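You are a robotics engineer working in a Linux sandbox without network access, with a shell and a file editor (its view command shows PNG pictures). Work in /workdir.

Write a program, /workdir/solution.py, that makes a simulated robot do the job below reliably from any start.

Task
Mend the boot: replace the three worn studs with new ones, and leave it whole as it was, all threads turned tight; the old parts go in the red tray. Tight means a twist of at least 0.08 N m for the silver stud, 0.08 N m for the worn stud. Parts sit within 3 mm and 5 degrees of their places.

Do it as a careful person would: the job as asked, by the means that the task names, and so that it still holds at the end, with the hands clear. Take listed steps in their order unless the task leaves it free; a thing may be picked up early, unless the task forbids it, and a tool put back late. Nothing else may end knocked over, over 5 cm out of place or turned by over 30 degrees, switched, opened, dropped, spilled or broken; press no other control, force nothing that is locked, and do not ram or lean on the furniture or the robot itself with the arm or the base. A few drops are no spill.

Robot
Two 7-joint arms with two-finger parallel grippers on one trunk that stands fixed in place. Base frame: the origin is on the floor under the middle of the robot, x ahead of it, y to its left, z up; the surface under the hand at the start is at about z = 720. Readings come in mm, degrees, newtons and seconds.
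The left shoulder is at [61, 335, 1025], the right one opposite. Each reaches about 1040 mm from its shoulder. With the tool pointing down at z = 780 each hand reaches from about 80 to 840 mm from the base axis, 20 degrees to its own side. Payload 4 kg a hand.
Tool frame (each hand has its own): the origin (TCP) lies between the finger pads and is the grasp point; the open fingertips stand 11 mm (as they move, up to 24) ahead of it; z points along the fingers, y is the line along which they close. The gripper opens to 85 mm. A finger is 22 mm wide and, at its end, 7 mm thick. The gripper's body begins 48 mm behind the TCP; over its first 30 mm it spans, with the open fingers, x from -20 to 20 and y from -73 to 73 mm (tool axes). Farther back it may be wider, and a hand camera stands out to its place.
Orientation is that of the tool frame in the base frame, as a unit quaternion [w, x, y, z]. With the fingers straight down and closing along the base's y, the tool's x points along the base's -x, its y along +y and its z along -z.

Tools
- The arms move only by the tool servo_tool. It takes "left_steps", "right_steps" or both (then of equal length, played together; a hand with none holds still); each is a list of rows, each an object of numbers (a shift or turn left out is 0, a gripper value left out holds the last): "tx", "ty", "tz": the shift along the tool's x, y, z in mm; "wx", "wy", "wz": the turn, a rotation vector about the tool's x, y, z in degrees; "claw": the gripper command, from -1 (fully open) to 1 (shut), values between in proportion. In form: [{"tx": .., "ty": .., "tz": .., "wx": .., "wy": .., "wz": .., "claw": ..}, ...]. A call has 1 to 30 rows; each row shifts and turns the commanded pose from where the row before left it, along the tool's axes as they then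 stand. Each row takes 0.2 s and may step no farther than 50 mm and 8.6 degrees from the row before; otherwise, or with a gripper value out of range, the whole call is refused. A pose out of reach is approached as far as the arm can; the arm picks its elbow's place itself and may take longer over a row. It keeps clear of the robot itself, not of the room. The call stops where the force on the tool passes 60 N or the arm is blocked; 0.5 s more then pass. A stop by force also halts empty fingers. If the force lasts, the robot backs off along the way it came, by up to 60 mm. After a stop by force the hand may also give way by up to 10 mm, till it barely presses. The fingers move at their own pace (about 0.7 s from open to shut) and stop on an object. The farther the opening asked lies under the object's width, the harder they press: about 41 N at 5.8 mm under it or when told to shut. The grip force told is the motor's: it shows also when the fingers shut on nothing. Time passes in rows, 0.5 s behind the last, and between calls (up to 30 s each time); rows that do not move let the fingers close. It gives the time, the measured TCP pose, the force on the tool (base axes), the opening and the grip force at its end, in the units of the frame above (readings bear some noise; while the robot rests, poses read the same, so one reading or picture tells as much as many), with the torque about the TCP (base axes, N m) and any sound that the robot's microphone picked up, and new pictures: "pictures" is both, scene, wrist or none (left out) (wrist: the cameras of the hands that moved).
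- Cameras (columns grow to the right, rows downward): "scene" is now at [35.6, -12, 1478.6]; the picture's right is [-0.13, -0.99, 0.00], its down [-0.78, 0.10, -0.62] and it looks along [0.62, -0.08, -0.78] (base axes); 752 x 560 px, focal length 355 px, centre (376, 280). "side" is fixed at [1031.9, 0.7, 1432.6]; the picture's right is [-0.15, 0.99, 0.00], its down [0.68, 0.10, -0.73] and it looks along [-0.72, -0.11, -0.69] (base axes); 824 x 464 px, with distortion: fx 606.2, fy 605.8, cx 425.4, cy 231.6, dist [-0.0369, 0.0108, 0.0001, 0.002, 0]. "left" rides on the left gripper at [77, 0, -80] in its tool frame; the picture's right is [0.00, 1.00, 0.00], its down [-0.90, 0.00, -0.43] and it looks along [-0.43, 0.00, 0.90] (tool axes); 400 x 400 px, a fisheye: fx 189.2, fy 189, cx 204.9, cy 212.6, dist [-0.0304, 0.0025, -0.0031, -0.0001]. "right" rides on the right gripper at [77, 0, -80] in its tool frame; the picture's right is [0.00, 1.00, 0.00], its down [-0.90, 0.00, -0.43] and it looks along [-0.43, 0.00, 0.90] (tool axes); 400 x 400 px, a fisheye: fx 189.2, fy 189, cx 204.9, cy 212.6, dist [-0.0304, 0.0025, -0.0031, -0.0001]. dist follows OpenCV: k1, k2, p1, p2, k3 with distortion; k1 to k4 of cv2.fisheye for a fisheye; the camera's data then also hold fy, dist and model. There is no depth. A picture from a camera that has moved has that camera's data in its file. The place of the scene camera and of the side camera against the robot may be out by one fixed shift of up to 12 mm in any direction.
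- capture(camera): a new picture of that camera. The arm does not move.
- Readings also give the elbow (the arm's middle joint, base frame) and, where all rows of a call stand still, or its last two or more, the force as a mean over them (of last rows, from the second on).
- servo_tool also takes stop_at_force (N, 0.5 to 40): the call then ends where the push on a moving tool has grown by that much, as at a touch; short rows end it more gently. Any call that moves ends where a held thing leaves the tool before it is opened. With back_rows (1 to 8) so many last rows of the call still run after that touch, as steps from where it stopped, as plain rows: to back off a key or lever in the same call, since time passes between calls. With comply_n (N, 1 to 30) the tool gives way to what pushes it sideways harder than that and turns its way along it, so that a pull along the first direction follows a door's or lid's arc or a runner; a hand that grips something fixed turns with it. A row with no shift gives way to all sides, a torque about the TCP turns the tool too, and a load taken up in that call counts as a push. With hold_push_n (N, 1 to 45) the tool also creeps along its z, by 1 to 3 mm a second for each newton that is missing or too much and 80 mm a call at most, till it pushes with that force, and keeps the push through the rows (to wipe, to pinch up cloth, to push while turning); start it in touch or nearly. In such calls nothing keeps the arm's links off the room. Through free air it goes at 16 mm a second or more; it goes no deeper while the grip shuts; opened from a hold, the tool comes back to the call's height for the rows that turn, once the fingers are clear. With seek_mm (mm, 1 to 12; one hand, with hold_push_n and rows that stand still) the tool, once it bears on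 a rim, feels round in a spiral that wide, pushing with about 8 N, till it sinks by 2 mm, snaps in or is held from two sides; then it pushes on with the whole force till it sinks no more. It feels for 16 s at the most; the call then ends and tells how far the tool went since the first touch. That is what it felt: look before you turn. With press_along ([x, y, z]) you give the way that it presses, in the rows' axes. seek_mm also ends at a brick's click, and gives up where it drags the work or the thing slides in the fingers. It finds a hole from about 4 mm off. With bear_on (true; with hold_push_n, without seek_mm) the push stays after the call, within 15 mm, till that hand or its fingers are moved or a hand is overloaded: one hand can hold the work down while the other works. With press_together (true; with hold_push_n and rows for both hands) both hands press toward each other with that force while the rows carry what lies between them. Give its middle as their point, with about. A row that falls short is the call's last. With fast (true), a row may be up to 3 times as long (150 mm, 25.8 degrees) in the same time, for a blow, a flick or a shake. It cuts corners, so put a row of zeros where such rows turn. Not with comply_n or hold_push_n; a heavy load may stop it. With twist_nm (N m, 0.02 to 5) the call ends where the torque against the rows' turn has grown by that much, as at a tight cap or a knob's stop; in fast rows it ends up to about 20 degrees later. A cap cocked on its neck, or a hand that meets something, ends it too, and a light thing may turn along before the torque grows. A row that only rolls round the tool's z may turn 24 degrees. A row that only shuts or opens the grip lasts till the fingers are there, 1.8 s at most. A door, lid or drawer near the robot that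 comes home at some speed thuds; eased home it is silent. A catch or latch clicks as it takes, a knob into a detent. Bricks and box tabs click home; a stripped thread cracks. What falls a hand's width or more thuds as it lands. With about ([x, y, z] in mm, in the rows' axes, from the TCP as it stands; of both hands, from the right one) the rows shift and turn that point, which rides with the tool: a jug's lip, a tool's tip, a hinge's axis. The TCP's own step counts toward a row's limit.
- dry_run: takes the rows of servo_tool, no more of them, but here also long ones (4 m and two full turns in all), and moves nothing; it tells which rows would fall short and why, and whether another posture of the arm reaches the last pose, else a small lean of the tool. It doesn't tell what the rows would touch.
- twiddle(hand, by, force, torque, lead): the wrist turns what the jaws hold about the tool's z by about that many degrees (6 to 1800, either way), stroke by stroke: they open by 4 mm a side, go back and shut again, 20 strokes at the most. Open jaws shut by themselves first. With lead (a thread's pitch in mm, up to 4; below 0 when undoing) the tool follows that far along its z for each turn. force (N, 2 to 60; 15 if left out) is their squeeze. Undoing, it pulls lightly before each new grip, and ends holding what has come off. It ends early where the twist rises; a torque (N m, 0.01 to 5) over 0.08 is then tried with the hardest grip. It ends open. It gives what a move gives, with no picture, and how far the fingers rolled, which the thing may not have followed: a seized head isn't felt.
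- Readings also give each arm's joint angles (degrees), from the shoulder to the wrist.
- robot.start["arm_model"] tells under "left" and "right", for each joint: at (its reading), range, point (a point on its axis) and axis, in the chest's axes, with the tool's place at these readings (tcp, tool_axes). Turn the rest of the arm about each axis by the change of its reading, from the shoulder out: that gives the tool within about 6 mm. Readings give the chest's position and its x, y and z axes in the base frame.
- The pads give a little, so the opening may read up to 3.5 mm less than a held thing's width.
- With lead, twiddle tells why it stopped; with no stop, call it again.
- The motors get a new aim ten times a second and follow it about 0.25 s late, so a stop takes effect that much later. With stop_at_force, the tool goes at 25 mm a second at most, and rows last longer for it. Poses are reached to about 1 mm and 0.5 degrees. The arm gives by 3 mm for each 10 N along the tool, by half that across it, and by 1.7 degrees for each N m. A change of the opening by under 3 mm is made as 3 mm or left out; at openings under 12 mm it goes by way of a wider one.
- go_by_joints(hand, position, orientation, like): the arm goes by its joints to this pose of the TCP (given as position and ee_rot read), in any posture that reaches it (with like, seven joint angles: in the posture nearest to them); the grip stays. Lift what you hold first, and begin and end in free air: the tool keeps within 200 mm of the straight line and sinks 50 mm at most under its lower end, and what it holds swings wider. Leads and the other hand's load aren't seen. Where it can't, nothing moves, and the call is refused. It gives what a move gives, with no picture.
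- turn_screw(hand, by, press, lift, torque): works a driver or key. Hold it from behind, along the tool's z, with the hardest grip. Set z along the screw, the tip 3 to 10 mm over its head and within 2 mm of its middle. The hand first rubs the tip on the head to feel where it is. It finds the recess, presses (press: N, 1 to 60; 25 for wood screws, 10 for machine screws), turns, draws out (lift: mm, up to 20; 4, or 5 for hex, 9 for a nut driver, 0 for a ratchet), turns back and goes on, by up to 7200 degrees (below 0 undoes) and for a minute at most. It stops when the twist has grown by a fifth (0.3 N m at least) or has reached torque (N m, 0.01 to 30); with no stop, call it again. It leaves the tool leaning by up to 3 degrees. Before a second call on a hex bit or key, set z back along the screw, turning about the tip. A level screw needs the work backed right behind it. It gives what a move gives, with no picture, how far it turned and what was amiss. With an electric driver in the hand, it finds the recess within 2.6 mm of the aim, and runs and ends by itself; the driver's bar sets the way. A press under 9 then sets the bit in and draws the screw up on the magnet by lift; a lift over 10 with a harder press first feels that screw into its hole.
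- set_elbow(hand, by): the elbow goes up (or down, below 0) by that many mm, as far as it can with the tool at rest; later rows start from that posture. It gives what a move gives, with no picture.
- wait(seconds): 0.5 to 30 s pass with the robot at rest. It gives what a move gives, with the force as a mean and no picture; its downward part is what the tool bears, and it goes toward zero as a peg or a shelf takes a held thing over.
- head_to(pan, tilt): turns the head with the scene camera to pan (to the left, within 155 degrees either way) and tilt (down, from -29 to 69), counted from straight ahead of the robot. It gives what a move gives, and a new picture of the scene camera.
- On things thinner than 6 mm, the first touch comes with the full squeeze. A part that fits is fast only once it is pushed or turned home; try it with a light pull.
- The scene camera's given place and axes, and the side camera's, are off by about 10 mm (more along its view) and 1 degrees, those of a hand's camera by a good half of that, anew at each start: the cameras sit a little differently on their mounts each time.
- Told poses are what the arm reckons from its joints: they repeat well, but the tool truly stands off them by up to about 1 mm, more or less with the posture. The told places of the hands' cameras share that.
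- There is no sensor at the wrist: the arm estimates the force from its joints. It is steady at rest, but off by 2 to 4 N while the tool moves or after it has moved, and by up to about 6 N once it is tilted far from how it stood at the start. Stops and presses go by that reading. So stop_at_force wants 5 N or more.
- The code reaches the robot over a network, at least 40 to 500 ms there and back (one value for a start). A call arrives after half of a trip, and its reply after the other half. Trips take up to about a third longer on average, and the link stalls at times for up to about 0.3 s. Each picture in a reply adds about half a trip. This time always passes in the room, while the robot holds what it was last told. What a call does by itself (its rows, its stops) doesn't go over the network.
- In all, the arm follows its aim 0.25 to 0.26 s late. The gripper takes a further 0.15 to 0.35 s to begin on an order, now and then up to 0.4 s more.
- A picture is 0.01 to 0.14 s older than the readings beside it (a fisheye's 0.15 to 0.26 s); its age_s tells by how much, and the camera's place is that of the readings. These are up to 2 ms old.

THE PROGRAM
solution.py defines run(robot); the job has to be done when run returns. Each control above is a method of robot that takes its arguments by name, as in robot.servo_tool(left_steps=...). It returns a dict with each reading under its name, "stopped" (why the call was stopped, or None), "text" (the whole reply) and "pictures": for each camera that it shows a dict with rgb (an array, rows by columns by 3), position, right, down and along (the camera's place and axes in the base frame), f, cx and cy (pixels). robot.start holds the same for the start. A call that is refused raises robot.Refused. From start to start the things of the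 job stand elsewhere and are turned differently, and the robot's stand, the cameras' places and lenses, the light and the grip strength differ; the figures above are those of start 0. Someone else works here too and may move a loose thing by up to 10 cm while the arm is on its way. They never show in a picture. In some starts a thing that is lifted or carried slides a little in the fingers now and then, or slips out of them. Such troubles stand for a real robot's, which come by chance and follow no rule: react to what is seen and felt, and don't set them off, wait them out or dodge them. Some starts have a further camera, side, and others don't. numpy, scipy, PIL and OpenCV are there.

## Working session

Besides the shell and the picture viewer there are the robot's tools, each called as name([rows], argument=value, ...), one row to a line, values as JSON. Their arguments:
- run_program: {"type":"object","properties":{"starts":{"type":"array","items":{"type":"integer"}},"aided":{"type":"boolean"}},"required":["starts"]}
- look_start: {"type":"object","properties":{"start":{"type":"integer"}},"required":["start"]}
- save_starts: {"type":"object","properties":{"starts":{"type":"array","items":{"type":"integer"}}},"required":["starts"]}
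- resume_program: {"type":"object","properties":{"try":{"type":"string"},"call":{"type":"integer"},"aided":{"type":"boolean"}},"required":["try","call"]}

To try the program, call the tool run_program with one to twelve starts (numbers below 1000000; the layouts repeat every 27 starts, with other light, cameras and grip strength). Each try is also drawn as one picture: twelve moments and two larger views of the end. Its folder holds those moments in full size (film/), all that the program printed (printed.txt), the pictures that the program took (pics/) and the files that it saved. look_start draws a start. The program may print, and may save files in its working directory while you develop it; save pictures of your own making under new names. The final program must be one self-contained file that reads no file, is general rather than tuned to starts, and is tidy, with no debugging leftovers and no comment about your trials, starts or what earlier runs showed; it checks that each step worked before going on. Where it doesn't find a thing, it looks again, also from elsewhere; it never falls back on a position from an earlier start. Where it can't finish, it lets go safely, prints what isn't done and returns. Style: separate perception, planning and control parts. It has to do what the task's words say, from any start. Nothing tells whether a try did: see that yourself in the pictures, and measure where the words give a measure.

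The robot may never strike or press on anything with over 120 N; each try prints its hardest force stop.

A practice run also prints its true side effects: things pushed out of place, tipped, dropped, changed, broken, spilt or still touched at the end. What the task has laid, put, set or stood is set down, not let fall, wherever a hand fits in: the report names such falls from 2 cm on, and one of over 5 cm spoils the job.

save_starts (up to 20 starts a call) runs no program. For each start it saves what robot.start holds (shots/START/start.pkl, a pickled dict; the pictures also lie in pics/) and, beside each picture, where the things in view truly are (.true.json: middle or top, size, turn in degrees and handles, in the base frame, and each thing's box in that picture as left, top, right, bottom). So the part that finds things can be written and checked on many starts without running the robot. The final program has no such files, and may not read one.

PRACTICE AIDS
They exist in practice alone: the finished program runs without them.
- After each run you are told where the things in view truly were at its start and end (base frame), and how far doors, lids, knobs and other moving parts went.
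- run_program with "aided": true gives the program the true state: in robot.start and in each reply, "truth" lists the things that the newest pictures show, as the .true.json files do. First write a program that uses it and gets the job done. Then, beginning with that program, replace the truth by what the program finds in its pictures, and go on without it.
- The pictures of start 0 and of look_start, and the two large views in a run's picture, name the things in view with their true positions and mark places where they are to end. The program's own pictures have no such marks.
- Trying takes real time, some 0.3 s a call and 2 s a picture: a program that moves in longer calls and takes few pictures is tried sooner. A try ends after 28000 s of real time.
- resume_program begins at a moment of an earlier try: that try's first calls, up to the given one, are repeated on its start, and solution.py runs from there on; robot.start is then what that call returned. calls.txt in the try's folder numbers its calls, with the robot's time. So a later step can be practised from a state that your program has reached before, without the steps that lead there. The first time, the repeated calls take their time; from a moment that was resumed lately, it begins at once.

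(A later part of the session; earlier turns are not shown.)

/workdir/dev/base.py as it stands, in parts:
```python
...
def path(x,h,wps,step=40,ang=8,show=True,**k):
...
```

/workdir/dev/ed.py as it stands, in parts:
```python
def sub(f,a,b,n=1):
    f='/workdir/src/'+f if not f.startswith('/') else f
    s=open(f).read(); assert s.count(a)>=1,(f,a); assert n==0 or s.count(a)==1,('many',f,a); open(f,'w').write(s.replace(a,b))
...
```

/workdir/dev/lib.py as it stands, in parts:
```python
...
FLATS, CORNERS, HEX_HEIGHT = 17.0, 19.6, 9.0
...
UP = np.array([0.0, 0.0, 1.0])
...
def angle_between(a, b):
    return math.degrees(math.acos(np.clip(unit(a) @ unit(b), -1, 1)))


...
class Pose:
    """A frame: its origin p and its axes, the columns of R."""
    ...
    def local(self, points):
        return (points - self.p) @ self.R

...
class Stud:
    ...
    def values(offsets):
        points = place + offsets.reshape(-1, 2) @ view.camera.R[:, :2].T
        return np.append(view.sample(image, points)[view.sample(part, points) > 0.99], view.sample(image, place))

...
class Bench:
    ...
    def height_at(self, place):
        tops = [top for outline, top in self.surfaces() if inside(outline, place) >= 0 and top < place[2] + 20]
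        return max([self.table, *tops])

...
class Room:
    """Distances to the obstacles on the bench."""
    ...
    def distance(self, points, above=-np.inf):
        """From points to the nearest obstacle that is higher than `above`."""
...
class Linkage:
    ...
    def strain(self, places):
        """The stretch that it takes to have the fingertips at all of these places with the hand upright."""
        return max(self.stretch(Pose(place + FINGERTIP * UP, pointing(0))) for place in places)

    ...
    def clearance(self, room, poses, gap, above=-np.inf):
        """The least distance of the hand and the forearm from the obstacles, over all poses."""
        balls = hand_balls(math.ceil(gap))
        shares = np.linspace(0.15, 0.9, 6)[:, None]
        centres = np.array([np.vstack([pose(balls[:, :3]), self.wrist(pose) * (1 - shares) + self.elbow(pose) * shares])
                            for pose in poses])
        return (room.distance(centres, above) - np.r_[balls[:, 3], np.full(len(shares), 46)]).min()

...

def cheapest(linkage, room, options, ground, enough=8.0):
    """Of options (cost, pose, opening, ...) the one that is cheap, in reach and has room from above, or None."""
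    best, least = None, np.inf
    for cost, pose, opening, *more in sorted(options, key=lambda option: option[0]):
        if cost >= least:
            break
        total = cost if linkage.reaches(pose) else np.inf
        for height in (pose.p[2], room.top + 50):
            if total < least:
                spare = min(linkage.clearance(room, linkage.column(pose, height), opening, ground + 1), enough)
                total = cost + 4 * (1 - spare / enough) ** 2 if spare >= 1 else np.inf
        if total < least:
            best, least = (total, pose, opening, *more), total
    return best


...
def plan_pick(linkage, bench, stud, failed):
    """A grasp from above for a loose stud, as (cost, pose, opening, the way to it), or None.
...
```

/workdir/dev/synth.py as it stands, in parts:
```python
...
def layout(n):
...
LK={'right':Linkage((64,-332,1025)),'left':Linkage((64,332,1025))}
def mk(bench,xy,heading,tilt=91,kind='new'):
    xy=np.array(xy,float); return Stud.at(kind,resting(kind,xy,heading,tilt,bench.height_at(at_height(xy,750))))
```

```bash
cd /workdir && cat src/30_room.py src/48_rig.py
```

```text
# ======================================================================================================
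# Planning: what stands where, what the arm can reach and the ways there
# ======================================================================================================

@dataclass
class Bench:
    """What is known of the work place. The boot's pose is that of its sole, the block's that of its top."""
    table: float
    boot: Pose
    block: Pose
    tray: Pose = None
    loose: list = field(default_factory=list)       # the studs that lie about
    vacant: list = field(default_factory=list)      # the sockets without a stud

    @classmethod
    def about(cls, boot):
        """The bench as it may be expected round a boot."""
        return cls(boot.p[2] - SOLE_TOP, boot, boot * Pose.flat(*BLOCK_FROM_BOOT, BLOCK_TOP - SOLE_TOP, 0))

    def socket(self, index):
        return self.boot(SOCKETS[index])

    def forget(self, place):
        self.loose = [stud for stud in self.loose if apart(stud.middle, place) > 15]

    @property
    def board(self):
        return self.block(box(*BOARD))

    def surfaces(self):
        """The level tops that a stud may lie on, as (outline, height), lowest first."""
        tops = [(self.board, self.table + BOARD_TOP)]
        if self.tray:
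            tops.append((self.tray(box(0, 0, *TRAY_HALF)), self.tray.p[2] + TRAY_FLOOR))
        return tops + [(self.boot(box(*PLATE)), self.table + PLATE_TOP),
                       (self.block(box(*BLOCK)), self.block.p[2]), (self.boot(SOLE), self.boot.p[2])]

    def solids(self, without=None):
        """All obstacles as upright prisms (outline, bottom, top), but for the stud at `without`."""
        sole = self.boot.p[2]
        standing = self.surfaces()[:-1] + [(self.boot(post + ring(POST_RADIUS)), sole) for post in POSTS]
        if self.tray:
            (a, b), half = TRAY_HALF, TRAY_WALL / 2
            walls = [box(side * (a - half), 0, half, b) for side in (-1, 1)]
            walls += [box(0, side * (b - half), a, half) for side in (-1, 1)]
            standing += [(self.tray(wall), self.tray.p[2] + TRAY_RIM) for wall in walls]
        studs = [(place, 10, place[2] + 17) for place in self.boot(SOCKETS)]
        studs += [(stud.middle, 12, stud.middle[2] + 12) for stud in self.loose]
        return ([(outline, self.table, top) for outline, top in standing]
                + [(self.boot(outline), sole - depth, sole) for outline, depth in UPPERS]
                + [(place[:2] + ring(radius), top - 24, top) for place, radius, top in studs
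                   if without is None or apart(place, without) > 12])

    def height_at(self, place):
        tops = [top for outline, top in self.surfaces() if inside(outline, place) >= 0 and top < place[2] + 20]
        return max([self.table, *tops])

    def on_sole(self, place):
        return place[2] > self.boot.p[2] - 20

    def into_plate(self, place):
        """How far a place lies inside the edge of the plate that the boot's stand rests on; below 0 outside."""
        return -np.inf if self.on_sole(place) else inside(self.boot(box(*PLATE)), place)

    def on_block(self, place):
        return inside(self.block(box(*BLOCK)), place) >= 0

    def in_hole(self, stud):
        return stud.tilt < 10 and apart(self.block(HOLES), stud.middle).min() < 0.5

    def in_tray(self, place):
        return self.tray is not None and inside(self.tray(box(0, 0, *TRAY_HALF)), place) > -3

    def in_socket(self, place):
        return self.on_sole(place) and apart(self.boot(np.delete(SOCKETS, self.vacant, axis=0)), place).min() < 12

    def likelihood(self, place, change):
        """How likely a spot in a picture is a loose stud, going by its place and by how much that has changed."""
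        if self.in_socket(place):
            return 0.0
        if self.in_tray(place) or self.into_plate(place) > -3:
            return max(0.2, 2 * change)
        return max(1 / (1 + (min(inside(self.board, place), 0) / 80) ** 2), 2 * change)

    def height_under_tray(self, middle):
        return self.table + BOARD_TOP * (inside(self.board, middle) > 0)


def inside(outline, place):
    """How far a place lies inside an outline; below 0 outside."""
    return cv2.pointPolygonTest(outline[:, :2].astype(np.float32), (float(place[0]), float(place[1])), True)


class Room:
    """Distances to the obstacles on the bench."""
    SIZE = 1000

    def __init__(self, bench, without=None):
        self.floor = bench.table
        self.corner = bench.boot.p[:2] - self.SIZE / 2
        free = defaultdict(lambda: np.ones((self.SIZE, self.SIZE), np.uint8))
        for outline, bottom, top in bench.solids(without):
            drawn(None, outline[:, :2] - self.corner, 0, free[round(bottom), round(top)])
        self.layers = [(*heights, cv2.distanceTransform(image, cv2.DIST_L2, 5)) for heights, image in free.items()]
        self.top = max(top for _, top in free)

    def distance(self, points, above=-np.inf):
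        """From points to the nearest obstacle that is higher than `above`."""
        cells = np.clip(points[..., :2] - self.corner + 0.5, 0, self.SIZE - 1).astype(int)
        z = points[..., 2]
        nearest = z - self.floor if self.floor > above else np.full(z.shape, 1000.0)
        for bottom, top, aside in self.layers:
            if top > above:
                nearest = np.minimum(nearest, np.hypot(aside[cells[..., 1], cells[..., 0]], z - z.clip(bottom, top)))
        return nearest

    def in_sight(self, eye, target, size=10.0):
        along = np.arange(3 * size, length(eye - target), 5.0)
        return self.distance(target + along[:, None] * unit(eye - target)).min() > size


@functools.lru_cache
def hand_balls(gap):
    """Balls (x, y, z, radius) in tool axes that mark the skin of the gripper, its camera and the wrist."""
    points = []
    for part in gripper_parts(gap):
        lower, upper = part[:4], part[4:]
        spacing = 6 if lower[0, 2] > 0 else 13
        for share in np.linspace(0, 1, math.ceil((lower[0, 2] - upper[0, 2]) / spacing) + 1):
            corners = lower + share * (upper - lower)
            points += [*corners, *(corners[[0, 1, 2]] + corners[[2, 3, 3]]) / 2]
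    points += itertools.product((-54, -40), (-17, 0, 17), (-84, -104, -123))
    balls = [(*point, 0) for point in points] + [(84, 0, -94, 26), (50, 0, -105, 22)]
    balls += [(47, y, -162, 30) for y in (-25, 25)]
    return np.array(balls + [(0, 0, z, 46) for z in np.linspace(-125, -WRIST_TO_TCP, 7)])


class Linkage:
    """The reach of one arm, reckoned with its elbow up."""
    ROLL_LIMIT, TWIST_LIMIT, LEAST_BEND = 160.0, 130.0, 25.0

    def __init__(self, shoulder):
        self.shoulder = np.array(shoulder, float)

    def outward(self, place):
        return azimuth(np.asarray(place)[:2] - self.shoulder[:2])

    @staticmethod
    def wrist(pose):
        return pose.p - WRIST_TO_TCP * pose.z

    def stretch(self, pose):
        return length(self.wrist(pose) - self.shoulder)

    def strain(self, places):
        """The stretch that it takes to have the fingertips at all of these places with the hand upright."""
        return max(self.stretch(Pose(place + FINGERTIP * UP, pointing(0))) for place in places)

    def elbow(self, pose):
        along = unit(self.wrist(pose) - self.shoulder)
        span = min(self.stretch(pose), UPPER_ARM + FOREARM - 1)
        foot = (span ** 2 + UPPER_ARM ** 2 - FOREARM ** 2) / (2 * span)
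        rise = math.sqrt(max(UPPER_ARM ** 2 - foot ** 2, 0))
        return self.shoulder + foot * along + rise * unit(UP - along[2] * along)

    def wrist_angles(self, pose):
        """The wrist's three angles: the forearm's twist, the bend, and the roll (0: camera facing outward)."""
        elbow = self.elbow(pose)
        forearm = unit(self.wrist(pose) - elbow)
        hinge = unit(np.cross(elbow - self.shoulder, forearm))
        twist = azimuth((pose.z @ np.cross(hinge, forearm), pose.z @ hinge))
        return twist, angle_between(forearm, pose.z), azimuth(forearm @ pose.R)

    def roll(self, pose):
        return self.wrist_angles(pose)[2]

    def joints(self, pose):
        """About the joint angles of a right arm with the tool pointing down at this pose."""
        upper, fore = self.elbow(pose) - self.shoulder, self.wrist(pose) - self.elbow(pose)
        _, bend, roll = self.wrist_angles(pose)
        return np.array([self.outward(pose.p), angle_between(upper, UP), 0, angle_between(upper, fore), 0, bend, roll])

    def reaches(self, pose):
        twist, bend, roll = self.wrist_angles(pose)
        return (self.stretch(pose) <= REACH and abs(twist) < self.TWIST_LIMIT and self.LEAST_BEND < bend < 110
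                and abs(roll) <= self.ROLL_LIMIT)

    def within_reach(self, pose, about=None):
        """The pose, leaned as far as it takes to keep both the elbow and the wrist from going straight."""
        too_far = self.stretch(pose) > REACH
        axis = level(self.outward(pose.p) + (-90 if too_far else 90))
        for lean in range(0, 50, 2):
            leaned = pose.turned(lean * axis, about)
            twist, bend, _ = self.wrist_angles(leaned)
            if self.stretch(leaned) <= REACH if too_far else bend > self.LEAST_BEND and abs(twist) < self.TWIST_LIMIT:
                break
        return leaned

    def clearance(self, room, poses, gap, above=-np.inf):
        """The least distance of the hand and the forearm from the obstacles, over all poses."""
        balls = hand_balls(math.ceil(gap))
        shares = np.linspace(0.15, 0.9, 6)[:, None]
        centres = np.array([np.vstack([pose(balls[:, :3]), self.wrist(pose) * (1 - shares) + self.elbow(pose) * shares])
                            for pose in poses])
        return (room.distance(centres, above) - np.r_[balls[:, 3], np.full(len(shares), 46)]).min()

    def column(self, pose, z):
        """The poses from this one straight up to the height z, kept within reach."""
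        rise = max(z - pose.p[2], 0)
        heights = np.linspace(0, rise, math.ceil(rise / 30) + 1)
        return [self.within_reach(pose.shifted(height * UP)) for height in heights]

    def glide(self, start, goal):
        """Poses along the straight line to the goal, turning the way round that the wrist allows."""
        (swing, facing), (goal_swing, goal_facing) = swing_and_facing(start.R), swing_and_facing(goal.R)
        roll_change = self.roll(goal) - self.roll(start)
        turn = roll_change + wrap(goal_facing - facing - roll_change)
        angle = math.hypot(turn, length(goal_swing - swing))
        count = max(1, math.ceil(length(goal.p - start.p) / 40), math.ceil(angle / 8))
        return [self.within_reach(Pose(start.p + share * (goal.p - start.p),
                                       spin(swing + share * (goal_swing - swing)) @ pointing(facing + share * turn)))
                for share in np.linspace(0, 1, count + 1)]

    def route(self, room, start, goal, gap, margin=18.0):
        """A way up, across and down, as low as the obstacles allow: a list of legs."""
        if self.clearance(room, [goal], gap) < 0.5:
            raise Trouble('there is no room for the hand at the next pose')
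        margin = min([margin] + [0.9 * self.clearance(room, [end], gap) for end in (start, goal)])
        lowest = max(start.p[2], goal.p[2])
        for z in (None, *np.arange(lowest, max(lowest, room.top) + 160, 20)):
            up, down = ([end] if z is None else self.column(end, z) for end in (start, goal))
            across = self.glide(up[-1], down[-1])
            dense = [Pose((a.p + b.p) / 2, a.R) for a, b in zip(across, across[1:])] + across
            needed = margin if length(up[-1].p - down[-1].p) < 30 else max(margin, 15)
            if self.clearance(room, dense, gap) >= max(needed, 4):
                return [leg for leg in (up[1:], across[1:], down[-2::-1]) if leg]
        raise Trouble('there is no free way to the next pose')
# ======================================================================================================
# Control: both arms, and taking the hand's camera where something is to be seen
# ======================================================================================================

BOOT_MATCH = 0.5                    # the least score of the sole's match
SURE, SURE_ON_SOLE = 0.8, 1.4       # the least scores of a stud's fit to near pictures


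class Rig:
    """The robot at the bench. It works with one arm at a time and keeps `bench` up to date."""

    def __init__(self, robot):
        self.robot = robot
        self.arms = [Arm(robot, 'right'), Arm(robot, 'left')]
        self.arm, self.bench = self.arms[0], None
        self.views, self.white = [], None           # the pictures of the last survey, and how they show white
        self.outset, self.first_views = None, []    # the bench as it was expected, and as it was first seen
        self.attempt = 0                            # a repeated attempt looks from other places

    # ---- the arms

    def park(self, arm):
        if not arm.parked:
            arm.rise((self.bench.table if self.bench else TABLE_ABOUT) + 260)
            place = at_height(arm.linkage.shoulder + (390, math.copysign(185, arm.linkage.shoulder[1]), 0), 1020)
            arm.swing_to(Pose(place, pointing(arm.linkage.outward(place))))
            arm.parked = True

    def nearest_arm(self, *places):
        """The arm in use if it reaches the places upright, else the one that comes nearest to that."""
        if self.arm.mount is not None and self.arm.linkage.strain(places) < REACH - 5:
            return self.arm
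        return min(self.arms, key=lambda arm: arm.linkage.strain(places) - 15 * (arm is self.arm))

    def use(self, arm):
        """Makes this the working arm, with the other out of its way and its camera measured."""
        for other in self.arms:
            if other is not arm:
                self.park(other)
        self.arm = arm
        if arm.mount is None and self.views:
            self.measure_camera([self.look_from(pose_over_boot(arm.linkage, self.bench))])

    def go(self, pose, gap=None, without=None):
        self.arm.travel(Room(self.bench, without), pose, gap)

    def hover(self, pose, height, gap=None, without=None):
        self.go(self.arm.linkage.column(pose, pose.p[2] + height)[-1], gap, without)

    # ---- taking pictures

    def look_from(self, pose, gap=None):
        self.go(pose, gap)
        return self.arm.look()

    def look_round(self, target, rolls, **how):
        """Near pictures of a place from several sides, starting with the side the wrist is turned to."""
        arm = self.arm
        rolls = np.sort(rolls)[::-1 if arm.joints[6] > 0 else 1] + (0, 35, -35)[self.attempt % 3]
        gap = None if arm.holding else 36
        poses = poses_round(arm.linkage, Room(self.bench, target), target, gap or arm.gap, rolls, **how)
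        if not poses:
            raise Trouble('there is no way to look at a place from near by')
        return [self.look_from(pose, gap) for pose in poses]

    def first_looks(self):
        """Pictures that may show the boot: from the head, turned this way and that, then from the hands."""
        yield View(self.robot.start['pictures']['scene'])
        for pan in (0, -35, 35):
            yield View(self.robot.head_to(pan=pan, tilt=50)['pictures']['scene'])
        for arm, aside in itertools.product(self.arms, (450, 150)):
            self.use(arm)
            spot = np.array([550, math.copysign(aside, arm.linkage.shoulder[1]), 1150])
            arm.move(arm.linkage.glide(arm.aim, pose_to_view(arm.linkage, spot)))
            yield arm.look()

    # ---- the bench as a whole

    def find_bench(self):
        """Finds the boot, and with it about where the rest stands."""
        self.views = self.first_views = []
        for arm in self.arms:
            arm.mount = None
            self.park(arm)
        for view in self.first_looks():
            score, boot = search_boot(view, TABLE_ABOUT + SOLE_TOP)
            if score > BOOT_MATCH:
                self.bench = Bench.about(boot)
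                self.use(self.nearest_arm(self.bench.block.p))
                score, boot = search_boot(self.look_from(pose_over_boot(self.arm.linkage, self.bench)), boot.p[2])
                if score > BOOT_MATCH:
                    self.bench, self.outset = Bench.about(boot), Bench.about(boot)
                    return
                self.park(self.arm)
        raise Trouble('the boot is not to be seen')

    def measure_camera(self, far_views):
        """Finds the error of the working hand's camera from the block's holes; returns all pictures used."""
        arm, bench = self.arm, self.bench
        views = far_views + self.look_round(bench.block.p, (-120, -40, 40, 120), nearest=85)
        bench.block, mount = fit_block(views, bench.block)
        if not self.views:
            rise = self.feel_block(views) - bench.block.p[2]
            bench.table, bench.boot = bench.table + rise, bench.boot.shifted(rise * UP)
            bench.block, mount = fit_block(views, bench.block.shifted(rise * UP))
        arm.mount, arm.white = mount, sole_white(far_views, bench.boot)
        return views

    def feel_block(self, views):
        """The height of the block's top, found by touching a bare part of it with the fingertips."""
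        arm = self.arm
        things = [place for strength, place in spot_studs(views, self.bench, 'new') if strength > 0.15]
        pose, opening = plan_touch(arm.linkage, self.bench, things, arm.joints[6])
        self.go(pose.shifted(30 * UP), opening)
        touch_down(arm, pose, early=14, late=20)
        height = lowest_tip(arm.pose, arm.gap) - 0.2
        arm.rise(arm.pose.p[2] + 35)
        return height

    def survey(self):
        """Looks over the whole board, and notes where the boot, the block and the tray are."""
        arm, bench = self.arm, self.bench
        far_views = [self.look_from(pose_over_boot(arm.linkage, self.outset), None if arm.holding else FULLY_OPEN)]
        shift = 45 * level(135 * self.attempt) * (self.attempt % 3 == 2)
        far_views += [self.look_from(pose) for pose in survey_poses(arm.linkage, self.outset, shift)]
        views = self.measure_camera(far_views) if arm.mount is None else far_views
        score, boot = search_boot(views[0], bench.boot.p[2])
        if score < BOOT_MATCH:
            raise Trouble('the boot is not to be seen')
        bench.boot = boot
        bench.block = fit_block(views, bench.block, arm.mount)[0]
        bench.tray = find_tray(far_views, bench) or bench.tray
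        self.views, self.first_views, self.white = views, self.first_views or far_views, arm.white

    def candidates(self, kind):
        """The loose studs of this kind that the last survey may show: (weight, stud)."""
        earlier = [] if self.first_views[0] is self.views[0] else self.first_views
        return find_studs(self.views, self.bench, kind, self.white, earlier)

    # ---- single things

    def examine(self, kind, place):
        """The loose stud at a place, seen from near by."""
        bench = self.bench
        views = self.look_round(place, (-55, 55) if bench.on_block(place) else (-100, 0, 100),
                                offsets=SLANTED if bench.into_plate(place) > -BY_THE_STAND else STEEP)
        if bench.on_block(place):
            bench.block = fit_block(views, bench.block, self.arm.mount)[0]
        stud = fit_loose_stud(views, kind, place, bench)
        bench.forget(place)
        if (stud.score < SURE or kind_by_colour(views, stud, self.arm.white) != kind
                or bench.in_socket(stud.middle) or bare_socket(views, bench, stud.middle)):
            raise Trouble(f'the {kind} stud is not where it was seen')
        bench.loose.append(stud)
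        return stud

    def still_there(self, stud):
        """The stud as the hand sees it from where it hovers."""
        now = StudFit([self.arm.look()], stud.kind, stud.middle, self.bench).follow(stud)
        if now.score < 0.55 * stud.score or apart(now.middle, stud.middle) > 3.5:
            raise Trouble('the stud is no longer where it was')
        return now

    def look_in_tray(self):
        """Notes anew where the tray stands, and returns the places of what lies in it."""
        bench = self.bench
        if bench.tray is None:
            raise Trouble('the red tray is not to be seen')
        view, = self.look_round(bench.tray.p + TRAY_RIM * UP, (0,), nearest=85, offsets=((85, 0), (110, 0)))
        tray = find_tray([view], bench)
        taken = tray and tray_contents(view, tray)
        if taken is None:
            raise Trouble('the tray is no longer where it was')
        bench.tray = tray
        bench.loose = [stud for stud in bench.loose if not bench.in_tray(stud.middle)]
        bench.loose += [Stud('worn', place) for place in taken]
        return taken

    def check_tray(self):
        if tray_contents(self.arm.look(), self.bench.tray) is None:
            raise Trouble('the tray is no longer where it was')

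    def inspect_socket(self, index):
        """Looks at a socket from near by and notes its place. Returns the stud in it, or None if it is empty."""
        bench = self.bench
        place = bench.socket(index)
        views = self.look_round(place + 5 * UP, (-60, 60), nearest=55)
        stud, foot = None, empty_socket(views, place)
        if foot is None:
            stud = fit_seated_stud(views, 'worn', place, bench, 4.5)
            foot = stud.pose.p
            if stud.score < SURE_ON_SOLE or kind_by_colour(views, stud, self.arm.white) == 'new':
                stud, foot = fit_seated_stud(views, 'new', place, bench, 1.5), place
                if stud.score < SURE:
                    raise Trouble('it is not clear what is in the socket')
        bench.boot = bench.boot.shifted(at_height(foot - place, 0))
        return stud
```

```bash
cd /workdir && ls dev; cat dev/hook_sq.py; echo ------; cat dev/hook_sq2.py; echo -----; cat src/10_geometry.py
```

```text
audit.py
base.py
cal0.py
cam.py
carve.npz
d16.py
d20.py
data.py
ds
ds.py
e1.py
e2.py
e3.py
e4.py
e5.py
e6.py
e7.py
ed.py
f0.txt
f1.txt
foot_data.py
frompics.py
hook_data.py
hook_data2.py
hook_data3.py
hook_drop.py
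hook_foot.py
hook_log.py
hook_side.py
hook_sq.py
hook_sq2.py
hook_trace.py
l0.txt
l1.txt
land.pkl
lib.py
mk_ds.py
mk_land.py
mk_tray.py
mont.py
names.py
pl.py
pm.py
rep.py
sole.pkl
sole_far.pkl
synth.py
t130.py
t130b.py
t159.py
t169.py
t169b.py
t172.py
t176.py
t176b.py
t19.py
t_boot0.py
t_c2.py
t_c3.py
t_c4.py
t_cal.py
t_carve.py
t_carve2.py
t_ch2.py
t_change.py
t_chroma.py
t_collar.py
t_creep.py
t_ct.py
t_f22.py
t_find.py
t_foot.py
t_kind.py
t_kind2.py
t_land.py
t_left.py
t_low.py
t_miss.py
t_near.py
t_near2.py
t_new.py
t_onplate.py
t_onplate2.py
t_pick.py
t_plate.py
t_rust.py
t_search.py
t_seat.py
t_seat2.py
t_side.py
t_sock.py
t_sock2.py
t_sole.py
t_sole2.py
t_sole3.py
t_sole4.py
t_sole5.py
t_sole6.py
t_sole7.py
t_stud.py
t_tray.py
t_tray2.py
t_tray3.py
tray.pkl
x_reach.py
# ---- dev only: the leaning grasp, from the hover
import json
def _true(robot, arm, tag):
    o = robot.capture(camera='right')
    S = [t for t in o['truth'] if t['name'] == 'silver stud' and t['centre'][2] < 800]
    t = min(S, key=lambda t: length(np.array(t['centre']) - arm.pose.p))
    print(tag, 'gap', arm.gap, 'true', t['centre'], t['tilt'], 'in tool', arm.pose.local(np.array(t['centre'])).round(1))
def run(robot):
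    arm = Arm.__new__(Arm); arm.robot, arm.side, arm.mirror = robot, 'right', np.ones(7)
    arm.linkage = Linkage((61, -335, 1025)); arm.parked = arm.closed = False; arm.load = None
    arm.read(robot.wait(seconds=0.5)); arm.aim = arm.pose
    arm.mount = np.array(MOUNT)
    bench = Bench.about(Pose.flat(665, -15, 852, -90))
    stud = Stud.at('new', resting('new', np.array(PLACE), HEADING, 93, 741))
    stud = StudFit([arm.look()], 'new', stud.middle, bench).follow(stud)
    _true(robot, arm, f'hover, fit {stud.middle.round(1)} {stud.heading:.0f}')
    pose = raising_grasp(stud.pose, 741)
    rise = skim_down(arm, pose); pose = pose.shifted(rise * UP); way = level(azimuth(pose.z))
    for ahead in AHEADS:
        goal = pose.shifted(ahead * way); arm.move([goal, None]); arm.settle(goal, 0.25); gaps = []
        for opening in STAGES:
            arm.play([opening]); gaps.append((arm.gap, round(robot.wait(seconds=0.5)['right_grip_force'])))
        _true(robot, arm, f'ahead {((arm.pose.p - pose.p) @ way).round(1)} {gaps}')
        if arm.gap < 14: break
        arm.play([32])
MOUNT, PLACE, HEADING = [0.8, 2.4, -9.7, 0.6, 0.2, -0.1], (514.9, -137.8, 749.3), -236
AHEADS, STAGES = np.arange(0, -3, -0.3), (17.5, SHUT)
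------
def _true(robot, arm, tag):
    o = robot.capture(camera='right')
    S = [t for t in o['truth'] if t['name'] == 'silver stud' and t['centre'][2] < 800]
    t = min(S, key=lambda t: length(np.array(t['centre']) - arm.pose.p))
    print(tag, 'gap', arm.gap, 'true', t['centre'], t['tilt'], 'in tool', arm.pose.local(np.array(t['centre'])).round(1), arm.pose.p, arm.pose.R.round(2).tolist())
def run(robot):
    arm = Arm.__new__(Arm); arm.robot, arm.side, arm.mirror = robot, 'right', np.ones(7)
    arm.linkage = Linkage((61, -335, 1025)); arm.parked = arm.closed = False; arm.load = None
    arm.read(robot.wait(seconds=0.5)); arm.aim = arm.pose
    _true(robot, arm, 'before')
    for opening in (20, 17, 14, SHUT):
        arm.play([opening]); _true(robot, arm, opening)
-----
# ======================================================================================================
# Geometry
# ======================================================================================================

UP = np.array([0.0, 0.0, 1.0])


def length(vectors):
    return np.linalg.norm(vectors, axis=-1)


def unit(vectors):
    return vectors / (length(vectors)[..., None] + 1e-12)


def spin(vector):
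    """The rotation matrix of a rotation vector."""
    return cv2.Rodrigues(np.radians(np.asarray(vector, float)))[0]


def spin_vector(matrix):
    return Rotation.from_matrix(matrix).as_rotvec(degrees=True)


def level(angle):
    """The level unit vector with this azimuth."""
    return np.array([math.cos(math.radians(angle)), math.sin(math.radians(angle)), 0.0])


def azimuth(vector):
    return math.degrees(math.atan2(vector[1], vector[0]))


def angle_between(a, b):
    return math.degrees(math.acos(np.clip(unit(a) @ unit(b), -1, 1)))


def wrap(angle, period=360):
    return (angle + period / 2) % period - period / 2


def apart(a, b):
    """Distance seen from above."""
    return length(np.asarray(a)[..., :2] - np.asarray(b)[..., :2])


def at_height(points, z):
    points = np.asarray(points, float)[..., :2]
    return np.concatenate([points, np.full(points.shape[:-1] + (1,), float(z))], axis=-1)


def box(x, y, half_x, half_y):
    return np.array([(x - half_x, y - half_y), (x + half_x, y - half_y),
                     (x + half_x, y + half_y), (x - half_x, y + half_y)])


def ring(radius, count=12):
    return radius * np.array([level(360 * i / count)[:2] for i in range(count)])


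def grid(xs, ys):
    return np.stack(np.meshgrid(xs, ys), axis=-1).astype(float)


class Pose:
    """A frame: its origin p and its axes, the columns of R."""

    def __init__(self, p, R):
        self.p, self.R = np.array(p, float), np.array(R, float)

    @classmethod
    def flat(cls, x, y, z, yaw):
        return cls((x, y, z), spin(yaw * UP))

    @property
    def yaw(self):
        return azimuth(self.R[:, 0])

    @property
    def z(self):
        return self.R[:, 2]

    def __call__(self, points):
        """From this frame into the base frame; points with two coordinates lie in its xy plane."""
        points = np.asarray(points, float)
        return self.p + points @ self.R[:, :points.shape[-1]].T

    def __mul__(self, other):
        return Pose(self(other.p), self.R @ other.R)

    def local(self, points):
        return (points - self.p) @ self.R

    def inverse(self):
        return Pose(-self.p @ self.R, self.R.T)

    def shifted(self, by):
        return Pose(self.p + by, self.R)

    def turned(self, vector, about=None):
        about = self.p if about is None else about
        turn = spin(vector)
        return Pose(about + turn @ (self.p - about), turn @ self.R)

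    def step_to(self, other):
        """The shift and the turn that lead to another pose, along this one's axes."""
        return self.local(other.p), spin_vector(self.R.T @ other.R)


def pointing(facing, lean=0.0, side_lean=0.0):
    """Axes of a tool that points down with its camera toward `facing`; a lean above 0 lifts the camera."""
    return spin(facing * UP) @ np.diag([1.0, -1.0, -1.0]) @ spin([0, lean, 0]) @ spin([side_lean, 0, 0])


def tool_with(point, at, R):
    """The tool pose with axes R that has `point` at the tool coordinates `at`."""
    return Pose(point - R @ np.asarray(at, float), R)


def swing_and_facing(R):
    """Splits tool axes into a swing away from straight down and the facing before that swing."""
    swing = unit(np.cross(-UP, R[:, 2])) * angle_between(-UP, R[:, 2])
    return swing, azimuth(spin(-swing) @ R[:, 0])
```

```bash
cd /workdir && cat dev/t_pick.py; echo ----; cat dev/t_onplate2.py; echo ---; cat dev/ed.py; echo; cat dev/pm.py; cat dev/pl.py; ls runs | tail -30; sed -n 1,92p src/20_view.py | grep -n "gripper_parts" -A22 | head -60
```

```text
from synth import *
import time,sys,os
from multiprocessing import Pool
def one(n):
    bench,S=layout(n); out=[]; T=0
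    bench.loose=[mk(bench,t['centre'][:2],0) for t in S]
    for t in S:
        r=''
        if abs(bench.boot.local(np.array(t['centre']))[1])>125 and n!=20: continue
        for h in range(0,180,30):
            st=mk(bench,t['centre'][:2],h+180*(h%60>0))
            lk=min(LK.values(),key=lambda l:max(apart(l.shoulder,st.middle),apart(l.shoulder,bench.block.p))-15*(l is LK['right'])); t0=time.process_time()
            room=Room(bench,st.middle); g=bench.height_at(st.middle)
            b=plan_pick(lk,bench,st)
            if b:
                p,o=b; c=lk.clearance(room,[p],o,g+1); l=p.local(st.middle)
                r+=' .' if c>6 and o<38 else f' c{c:.0f}o{o:.0f}l{angle_between(p.z,-UP):.0f}'
            else: r+=' X'
            T=max(T,time.process_time()-t0)
        out.append(f"{bench.boot.local(np.array(t['centre']))[:2].round().astype(int)} {r}")
    return f"{n} t{T:.1f} "+' | '.join(o for o in out if not o.endswith(' .'*6))
with Pool(2) as p:
    for r in p.imap(one,[int(a) for a in sys.argv[1:]] or range(27)): print(r,flush=True)
----
from foot_data import *
LK={'right':Linkage((61,-335,1025)),'left':Linkage((61,335,1025))}
for name, i, r in recs():
    b = bench_of(r['bench'])
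    for n in r['near'][:1]:
        c = np.array(n['true']['centre'], float)
        if not n['views']: continue
        vs = [unpack(v) for v in n['views']]
        first = [unpack(v) for v in r['first']]; views = [unpack(v) for v in r['views']]
        cands = find_studs(views, b, r['kind'], r['white'], first)
        rank = [(k, round(float(p[0]), 2)) for k, p in enumerate(cands) if length(p[1].middle - np.array(r['true']['centre'])) < 12]
        st = fit_loose_stud(vs, r['kind'], n['place'], b)
        plans = {a[0] + pl.__name__[5]: p and round(float(p[0]), 1) for a, l in LK.items() for pl in (plan_pick, plan_reaching_in) for p in [pl(l, b, st, [])]}
        print(name, i, r['kind'], b.boot.local(c).round()[:2], n['true']['tilt'], rank[:1], round(length(st.middle - c), 1), round(st.tilt), round(st.score, 2), kind_by_colour(vs, st, n['white']), {k: v for k, v in plans.items() if v}, flush=True)
---
def sub(f,a,b,n=1):
    f='/workdir/src/'+f if not f.startswith('/') else f
    s=open(f).read(); assert s.count(a)>=1,(f,a); assert n==0 or s.count(a)==1,('many',f,a); open(f,'w').write(s.replace(a,b))
def between(f,a,b,new):
    f='/workdir/src/'+f if not f.startswith('/') else f
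    s=open(f).read(); i=s.index(a); j=s.index(b,i) if b else len(s); open(f,'w').write(s[:i]+new+s[j:])

import sys,json,glob
from PIL import Image, ImageDraw
run=sys.argv[1]; a,b=int(sys.argv[2]),int(sys.argv[3]); size=int(sys.argv[4]) if len(sys.argv)>4 else 400
fs=[f for f in sorted(glob.glob(f'/workdir/runs/{run}/pics/*.png')) if a<=int(f.split('/')[-1][:3])<=b]
cols=1600//size; W=Image.new('RGB',(1600,size*((len(fs)+cols-1)//cols)))
for i,f in enumerate(fs):
    m=Image.open(f).convert('RGB').resize((size,size),Image.LANCZOS); ImageDraw.Draw(m).text((3,3),f.split('/')[-1][:5],fill=(255,0,255)); W.paste(m,(i%cols*size,i//cols*size))
W.save('/workdir/m1.png')
import sys,json,glob
for f in sorted(glob.glob(f'/workdir/runs/{sys.argv[1]}/pics/*.json')):
    n=f.split('/')[-1]
    if not n.startswith('000'): print(n[:3]+n[4],','.join(str(round(v)) for v in json.load(open(f))['position']),end=' | ')
print()
032_start0
032_start15
032_start19
032_start2
032_start22
032_start25
032_start3
032_start34
032_start4
032_start49
032_start6
032_start7
033_start172
033_start173
033_start174
033_start175
033_start176
033_start177
033_start178
033_start179
033_start180
033_start181
033_start182
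033_start183
034_start172
035_start172
036_start172
037_start172
038_start179
039_start179
67:        for part in gripper_parts(view.gap):
68-            outline = cv2.convexHull(view.project(view.tool(part)).round().astype(np.int32))
69-            cv2.fillConvexPoly(mask, outline, 0)
70-            cv2.polylines(mask, [outline], True, 0, 3)
71-    return mask.astype(np.float32)
72-
73-
74:def gripper_parts(gap):
75-    """The corners of the convex pieces of the gripper, in tool axes: four below and four above."""
76-    half = gap / 2
77-    tip = FINGERTIP - 13 * max(0.0, (gap - 36) / (FULLY_OPEN - 36)) ** 2
78-    finger = [(tip, PAD_HALF, half, half + 7.5), (tip - 7, 12, half, half + 14), (tip - 38, 13, half, half + 15),
79-              (tip - 51, 20, min(half, 20), min(half + 32, 70)), (-66, 20, 10, max(65, min(half + 32, 73)))]
80-    body = [(-48, 20, 0, 40), (-66, 30, 0, 45), (-90, 36, 0, 42)]
81-    return [np.array([(x * half_x, side * y, z) for z, half_x, *ys in pair for y in ys for x in (-1, 1)])
82-            for sections in (finger, body) for pair in zip(sections, sections[1:]) for side in (-1, 1)]
83-
84-
85-def blur(image, sigma):
86-    return cv2.GaussianBlur(image, (0, 0), sigma)
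87-
88-
89-def drawn(shape, pixels, value=1.0, onto=None):
90-    """A polygon filled into an image; its corners are given in pixels."""
91-    onto = np.zeros(shape, np.float32) if onto is None else onto
92-    return cv2.fillPoly(onto, [np.round(pixels * 16).astype(np.int32)], value, shift=4)
```

```bash
cd /workdir && cat dev/synth.py; cat runs/033_start179/printed.txt; sed -n 40,56p runs/033_start179/calls.txt | cut -c1-220; cat runs/033_start177/printed.txt
```

```text
import json,glob,pickle
from lib import *
def layout(n):
    T={}
    for f in glob.glob(f'/workdir/shots/{n}/**/*.true.json',recursive=True):
        j=json.load(open(f)); j=j if isinstance(j,list) else j.get('things',j)
        for t in j: T[t['name'],tuple(t.get('centre',t.get('top',[])))]=t
    T=list(T.values())
    b=[t for t in T if 'boot' in t['name']]
    seated=[t for t in T if 'stud' in t['name'] and 'centre' in t and t['centre'][2]>850]
    yaw=seated[0]['yaw']
    if b: boot=Pose.flat(*b[0]['centre'][:2],852,yaw)
    else:
        R=spin(yaw*UP)[:2,:2]; best=None
        for s in SOCKETS:
            c=np.array(seated[0]['centre'][:2])-R@s; P=c+SOCKETS@R.T
            e=sum(apart(P,t['centre']).min() for t in seated)
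            if best is None or e<best[0]: best=(e,c)
        boot=Pose.flat(*best[1],852,yaw)
    tr=[t for t in T if t['name']=='stud tray']
    tray=tr and Pose.flat(*tr[0]['top'][:2],729,tr[0]['yaw']) or None
    bench=Bench(720,boot,boot*Pose.flat(*BLOCK_FROM_BOOT,BLOCK_TOP-SOLE_TOP,0),tray)
    studs=[t for t in T if t['name']=='silver stud' and t['centre'][2]<800]
    return bench,studs
LK={'right':Linkage((64,-332,1025)),'left':Linkage((64,332,1025))}
def mk(bench,xy,heading,tilt=91,kind='new'):
    xy=np.array(xy,float); return Stud.at(kind,resting(kind,xy,heading,tilt,bench.height_at(at_height(xy,750))))
Setback: the fingers shut to 0 mm, which is not a stud.
40 91.1 s capture
41 95.0 s servo_tool
42 95.2 s capture
43 109.3 s servo_tool
44 109.6 s capture
45 111.8 s servo_tool
46 112.8 s servo_tool
47 113.9 s servo_tool
48 115.0 s servo_tool
49 116.0 s servo_tool
50 117.1 s servo_tool
51 119.1 s servo_tool
52 120.4 s servo_tool
53 121.7 s servo_tool
54 123.8 s servo_tool
55 125.8 s servo_tool
56 128.2 s go_by_joints
Setback: the fingers shut to 13 mm, which is not a stud.
```

```bash
cd /workdir && python - <<'P'
import sys; sys.path.insert(0,'dev')
from ed import *
sub('34_plans.py','''                total = cost + 4 * (1 - spare / enough) ** 2 if spare >= 1 else np.inf
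        if total < least:
''','''                total = cost + 4 * (1 - spare / enough) ** 2 if spare >= 1 else np.inf
        if total < least and not free_to_shut(linkage, room, pose, opening, ground):
            total += 8
        if total < least:
''')
sub('34_plans.py','''def cheapest(''','''def free_to_shut(linkage, room, pose, opening, ground):
    """Whether the fingers have room all the way from this opening to a stud's width."""
    return all(linkage.clearance(room, [pose], gap, ground + 1) >= 1 for gap in np.arange(FLATS, opening, 10))


def cheapest(''')
P
./build.sh lib
cat > dev/t_shut.py <<'P'
from synth import *
import lib, time, sys
from multiprocessing import Pool
real = lib.free_to_shut
def one(n):
    bench,S=layout(n); out=[]; T=0
    bench.loose=[mk(bench,t['centre'][:2],0) for t in S]
    for t in S:
        r=''
        for h in range(0,180,30):
            st=mk(bench,t['centre'][:2],h+180*(h%60>0)+n*7)
            lk=min(LK.values(),key=lambda l:l.strain([st.middle,bench.block.p])-15*(l is LK['right']))
            room=Room(bench,st.middle); g=bench.height_at(st.middle)
            if room.distance(st.middle[None], g+1).min()>45: r+=' .'; continue
            lib.free_to_shut=lambda *a: True
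            a=plan_pick(lk,bench,st,[])
            if not a: r+=' X'; continue
            if real(lk,room,a[1],a[2],g): r+=' .'; continue
            lib.free_to_shut=real; t0=time.process_time()
            b=plan_pick(lk,bench,st,[]); T=max(T,time.process_time()-t0)
            d=lambda b: f"{b[0]:.1f}/o{b[2]:.0f}/l{angle_between(b[1].z,-UP):.0f}/{b[1].local(st.middle)[:2].round()}/c{lk.clearance(room,[b[1]],b[2],g+1):.0f}"
            r+=f" [{d(a)} -> {d(b)} {'ok' if real(lk,room,b[1],b[2],g) else 'BLOCKED'}]"
        out.append(f"{bench.block.local(np.array(t['centre']))[:2].round().astype(int)} {r}")
    return f"{n} t{T:.1f} "+' | '.join(o for o in out if not o.endswith(' .'*6))
with Pool(2) as p:
    for r in p.imap(one,[int(a) for a in sys.argv[1:]] or range(27)): print(r,flush=True)
P
cd dev && time python t_shut.py
```

```text
0 t0.0 
1 t0.0 
2 t0.0 
3 t4.1 [-87  29]  . . . . [10.7/o37/l10/[1. 1.]/c2 -> 11.0/o37/l10/[4. 1.]/c2 ok] .
4 t0.0 
5 t0.0 
6 t0.0 
7 t0.0 
8 t0.0 
9 t0.0 
10 t0.0 
11 t0.0 
12 t0.0 
13 t0.0 
14 t3.1 [-85  49]  . . [10.1/o37/l10/[-4. -0.]/c6 -> 10.3/o37/l10/[-2. -0.]/c4 ok] . . [8.7/o35/l10/[-4.  0.]/c6 -> 8.9/o35/l10/[-1.  0.]/c4 ok]
15 t0.0 
16 t4.5 [ 44 -56]  [10.4/o62/l0/[  0. -16.]/c6 -> 10.5/o37/l0/[4. 1.]/c3 ok] [10.4/o63/l0/[  1. -17.]/c7 -> 11.4/o36/l0/[4. 0.]/c3 ok] . . . .
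17 t0.0 
18 t0.0 
19 t1.2 [-83  50]  . . [8.3/o35/l10/[-1.  1.]/c6 -> 8.4/o35/l10/[2. 1.]/c8 ok] . . [8.8/o37/l10/[-1. -1.]/c6 -> 9.0/o37/l10/[ 2. -1.]/c8 ok]
20 t0.0 
21 t0.0 
22 t0.0 
23 t0.0 
24 t0.0 
25 t0.0 
26 t0.0 
real	3m48.939s
user	7m19.882s
sys	0m5.907s
```

```bash
cd /workdir && ls runs/033_start179 runs/039_start179; cat runs/039_start179/printed.txt | cut -c1-400; cat runs/038_start179/printed.txt | cut -c1-400; cat dev/t169b.py | head -30; cat dev/frompics.py
```

```text
runs/033_start179:
calls.txt
film
film.png
pics
printed.txt
solution.py

runs/039_start179:
calls.txt
film
film.png
pics
printed.txt
solution.py
before gap 61.2 true [459.0, -165.0, 738.0] 111 in tool [  2.4 -16.6  18.8] [ 467.1 -176.9  758.7] [[0.72, 0.69, 0.08], [0.69, -0.72, -0.09], [-0.0, 0.12, -0.99]]
20 gap 22.9 true [460.0, -171.0, 738.0] 104 in tool [-0.7 -3.7 25.1] [ 461.2 -171.   763.4] [[0.72, 0.69, 0.07], [0.7, -0.71, -0.08], [-0.0, 0.11, -0.99]]
17 gap 19.7 true [461.0, -172.0, 738.0] 101 in tool [-0.4 -2.2 25.6] [ 461.  -171.1  763.7] [[0.72, 0.69, 0.07], [0.7, -0.71, -0.08], [-0.01, 0.11, -0.99]]
14 gap 17.1 true [461.0, -174.0, 737.0] 97 in tool [-1.6 -1.1 27. ] [ 460.9 -171.4  763.9] [[0.72, 0.69, 0.07], [0.7, -0.71, -0.08], [-0.0, 0.11, -0.99]]
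0 gap 15.1 true [461.0, -175.0, 737.0] 92 in tool [-1.9 -0.4 27.6] [ 460.7 -171.6  764.5] [[0.72, 0.69, 0.07], [0.7, -0.71, -0.09], [-0.01, 0.11, -0.99]]
before gap 0.0 true [404.0, -251.0, 728.0] 91 in tool [-99.    8.1  37.9] [ 466.1 -173.1  765.1] [[0.72, 0.69, 0.09], [0.7, -0.71, -0.09], [0.01, 0.12, -0.99]]
20 gap 20.0 true [404.0, -251.0, 728.0] 91 in tool [-98.9   8.2  37.8] [ 466.  -173.1  765. ] [[0.72, 0.69, 0.09], [0.7, -0.71, -0.09], [0.01, 0.12, -0.99]]
17 gap 16.8 true [404.0, -251.0, 728.0] 91 in tool [-99.    8.1  37.9] [ 466.1 -173.1  765.1] [[0.72, 0.69, 0.09], [0.7, -0.71, -0.09], [0.01, 0.12, -0.99]]
14 gap 13.9 true [404.0, -251.0, 728.0] 91 in tool [-98.8   8.6  38.2] [ 465.6 -172.8  765.3] [[0.72, 0.69, 0.09], [0.7, -0.71, -0.08], [0.0, 0.12, -0.99]]
0 gap 0.0 true [404.0, -251.0, 728.0] 91 in tool [-99.4   7.8  37.9] [ 466.6 -173.   765.2] [[0.72, 0.69, 0.09], [0.7, -0.71, -0.08], [0.01, 0.12, -0.99]]
from synth import *
bench,S=layout(7); bench.loose=[]
print(bench.boot.p,bench.boot.yaw,bench.block.p)
place=bench.boot((87,-62)); st=mk(bench,place[:2],bench.boot.yaw+10)
lk=LK['right']; room=Room(bench,st.middle); g=bench.height_at(st.middle)
for lean in (-40,-30,-20,30,40,50,60,70):
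    row=[]
    for f in (range(135,226,15) if lean<0 else range(-45,46,15)):
        R=pointing(f,lean); along=-5.5 if lean>0 else 5.5
        dip=PAD_HALF*abs(R[2,0])+along*R[2,0]; sink=min((8.5-dip-1.5)/-R[2,2],10)
        p=tool_with(st.middle,(along,0,FINGERTIP-sink),R)
        tw,b,r=lk.wrist_angles(p)
        row.append(f'f{f} {"ok" if lk.reaches(p) else "NO"} r{r:.0f} b{b:.0f} c{lk.clearance(room,[p],31,g+1):.0f}/{lk.clearance(room,lk.column(p,room.top+50),31,g+1):.0f}')
    print(lean,f's{sink:.0f}',' | '.join(row))
import json,glob,numpy as np
from PIL import Image
from lib import *
CAM_R=np.array([[0,1,0],[-0.9,0,-0.43],[-0.43,0,0.9]],float).T
U,_,Vt=np.linalg.svd(CAM_R); CAM_R=U@Vt
def pic(run,n):
    f=glob.glob(f'/workdir/runs/{run}/pics/{n:03d}_*.png'); f=[x for x in f if 'right' in x or 'left' in x][0]
    d=json.load(open(f[:-4]+'.json')); d['rgb']=np.array(Image.open(f).convert('RGB')); return d
def view(run,n,gap,mount=None):
    d=pic(run,n); cam=Pose(d['position'],np.array([d[k] for k in('right','down','along')]).T)
    tool=cam*Pose(CAMERA,CAM_R).inverse()
    return View(d,mount,tool,gap)
def numbers(run): return sorted(int(f.split('/')[-1][:3]) for f in glob.glob(f'/workdir/runs/{run}/pics/*.png') if not f.split('/')[-1].startswith('000'))
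```

```bash
cd /workdir/dev && cat > t179.py <<'P'
from synth import *
import lib
bench,S=layout(17)
print(bench.boot.p,bench.boot.yaw,bench.block.p,[t['centre'] for t in S],[t.get('yaw') for t in S])
R=np.array([[0.72, 0.69, 0.08], [0.69, -0.72, -0.09], [-0.0, 0.12, -0.99]]); U,_,V=np.linalg.svd(R); R=U@V
p=Pose((467.1,-176.9,758.7),R); c=np.array([459,-165,738.])
print('stud in block',bench.block.local(c).round(1))
room=Room(bench,c); lk=LK['right']
for gap in (61,50,40,30,20):
    tips=p(np.array([(x,y*gap/2,24) for y in (-1,1) for x in (-11,11)]))
    print(gap,bench.block.local(tips).round(1).tolist(),lk.clearance(room,[p],gap,730).round(1))
P
python t179.py; cd ..; python dev/pm.py 033_start179 38 62 400; python dev/pl.py 033_start179 | cut -c1-900
```

```text
[665. -15. 852.] -90.0 [ 514.5 -165.   741. ] [[590.0, 115.0, 737.0], [459.0, -165.0, 738.0], [594.0, -189.0, 737.0]] [162.0, 58.0, -110.0]
stud in block [ -0.  -55.5  -3. ]
61 [[-0.2, -74.3, -9.8], [-15.5, -58.5, -9.8], [43.5, -32.4, -2.4], [28.3, -16.6, -2.5]] 0.9
50 [[3.7, -70.6, -9.1], [-11.5, -54.7, -9.2], [39.5, -36.2, -3.1], [24.3, -20.3, -3.1]] 0.0
40 [[7.3, -67.1, -8.5], [-7.9, -51.2, -8.6], [36.0, -39.7, -3.7], [20.7, -23.8, -3.7]] 0.0
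30 [[10.9, -63.7, -7.9], [-4.3, -47.8, -8.0], [32.4, -43.1, -4.3], [17.2, -27.2, -4.4]] 0.0
20 [[14.5, -60.3, -7.3], [-0.8, -44.4, -7.4], [28.8, -46.5, -4.9], [13.6, -30.6, -5.0]] 0.0
008r 613,-53,1082 | 011r 612,-52,1081 | 013r 760,127,1031 | 016r 757,-66,1030 | 018r 729,-258,1030 | 021r 480,-269,1030 | 023r 486,-71,1030 | 025r 491,120,1030 | 029r 398,112,1030 | 031r 390,-141,1031 | 034r 476,-140,907 | 036r 542,-129,907 | 039r 564,-191,907 | 041r 506,-226,906 | 050r 470,-217,878 | 052r 506,-146,879 | 055r 429,-123,878 | 058r 516,-117,868 | 075r 613,-51,1079 | 077r 761,127,1031 | 079r 758,-66,1030 | 082r 730,-258,1030 | 084r 481,-271,1030 | 086r 485,-72,1029 | 089r 491,121,1029 | 091r 398,112,1029 | 094r 390,-141,1030 | 097r 360,-225,869 | 099r 443,-212,868 | 101r 441,-291,867 | 104r 490,-248,850 | 120r 566,-138,889 | 122r 494,-93,889 | 125r 487,-96,893 | 145r 542,-165,887 | 147r 471,-118,887 | 149r 618,-62,992 | 152r 694,-112,992 | 188r 514,63,916 | 190r 517,181,880 | 194r 516,182,840 | 198r 617,-62,992 | 200r 692,-112,992 | 202r 542,-166,887 | 204r 470,-118,888 | 24
```

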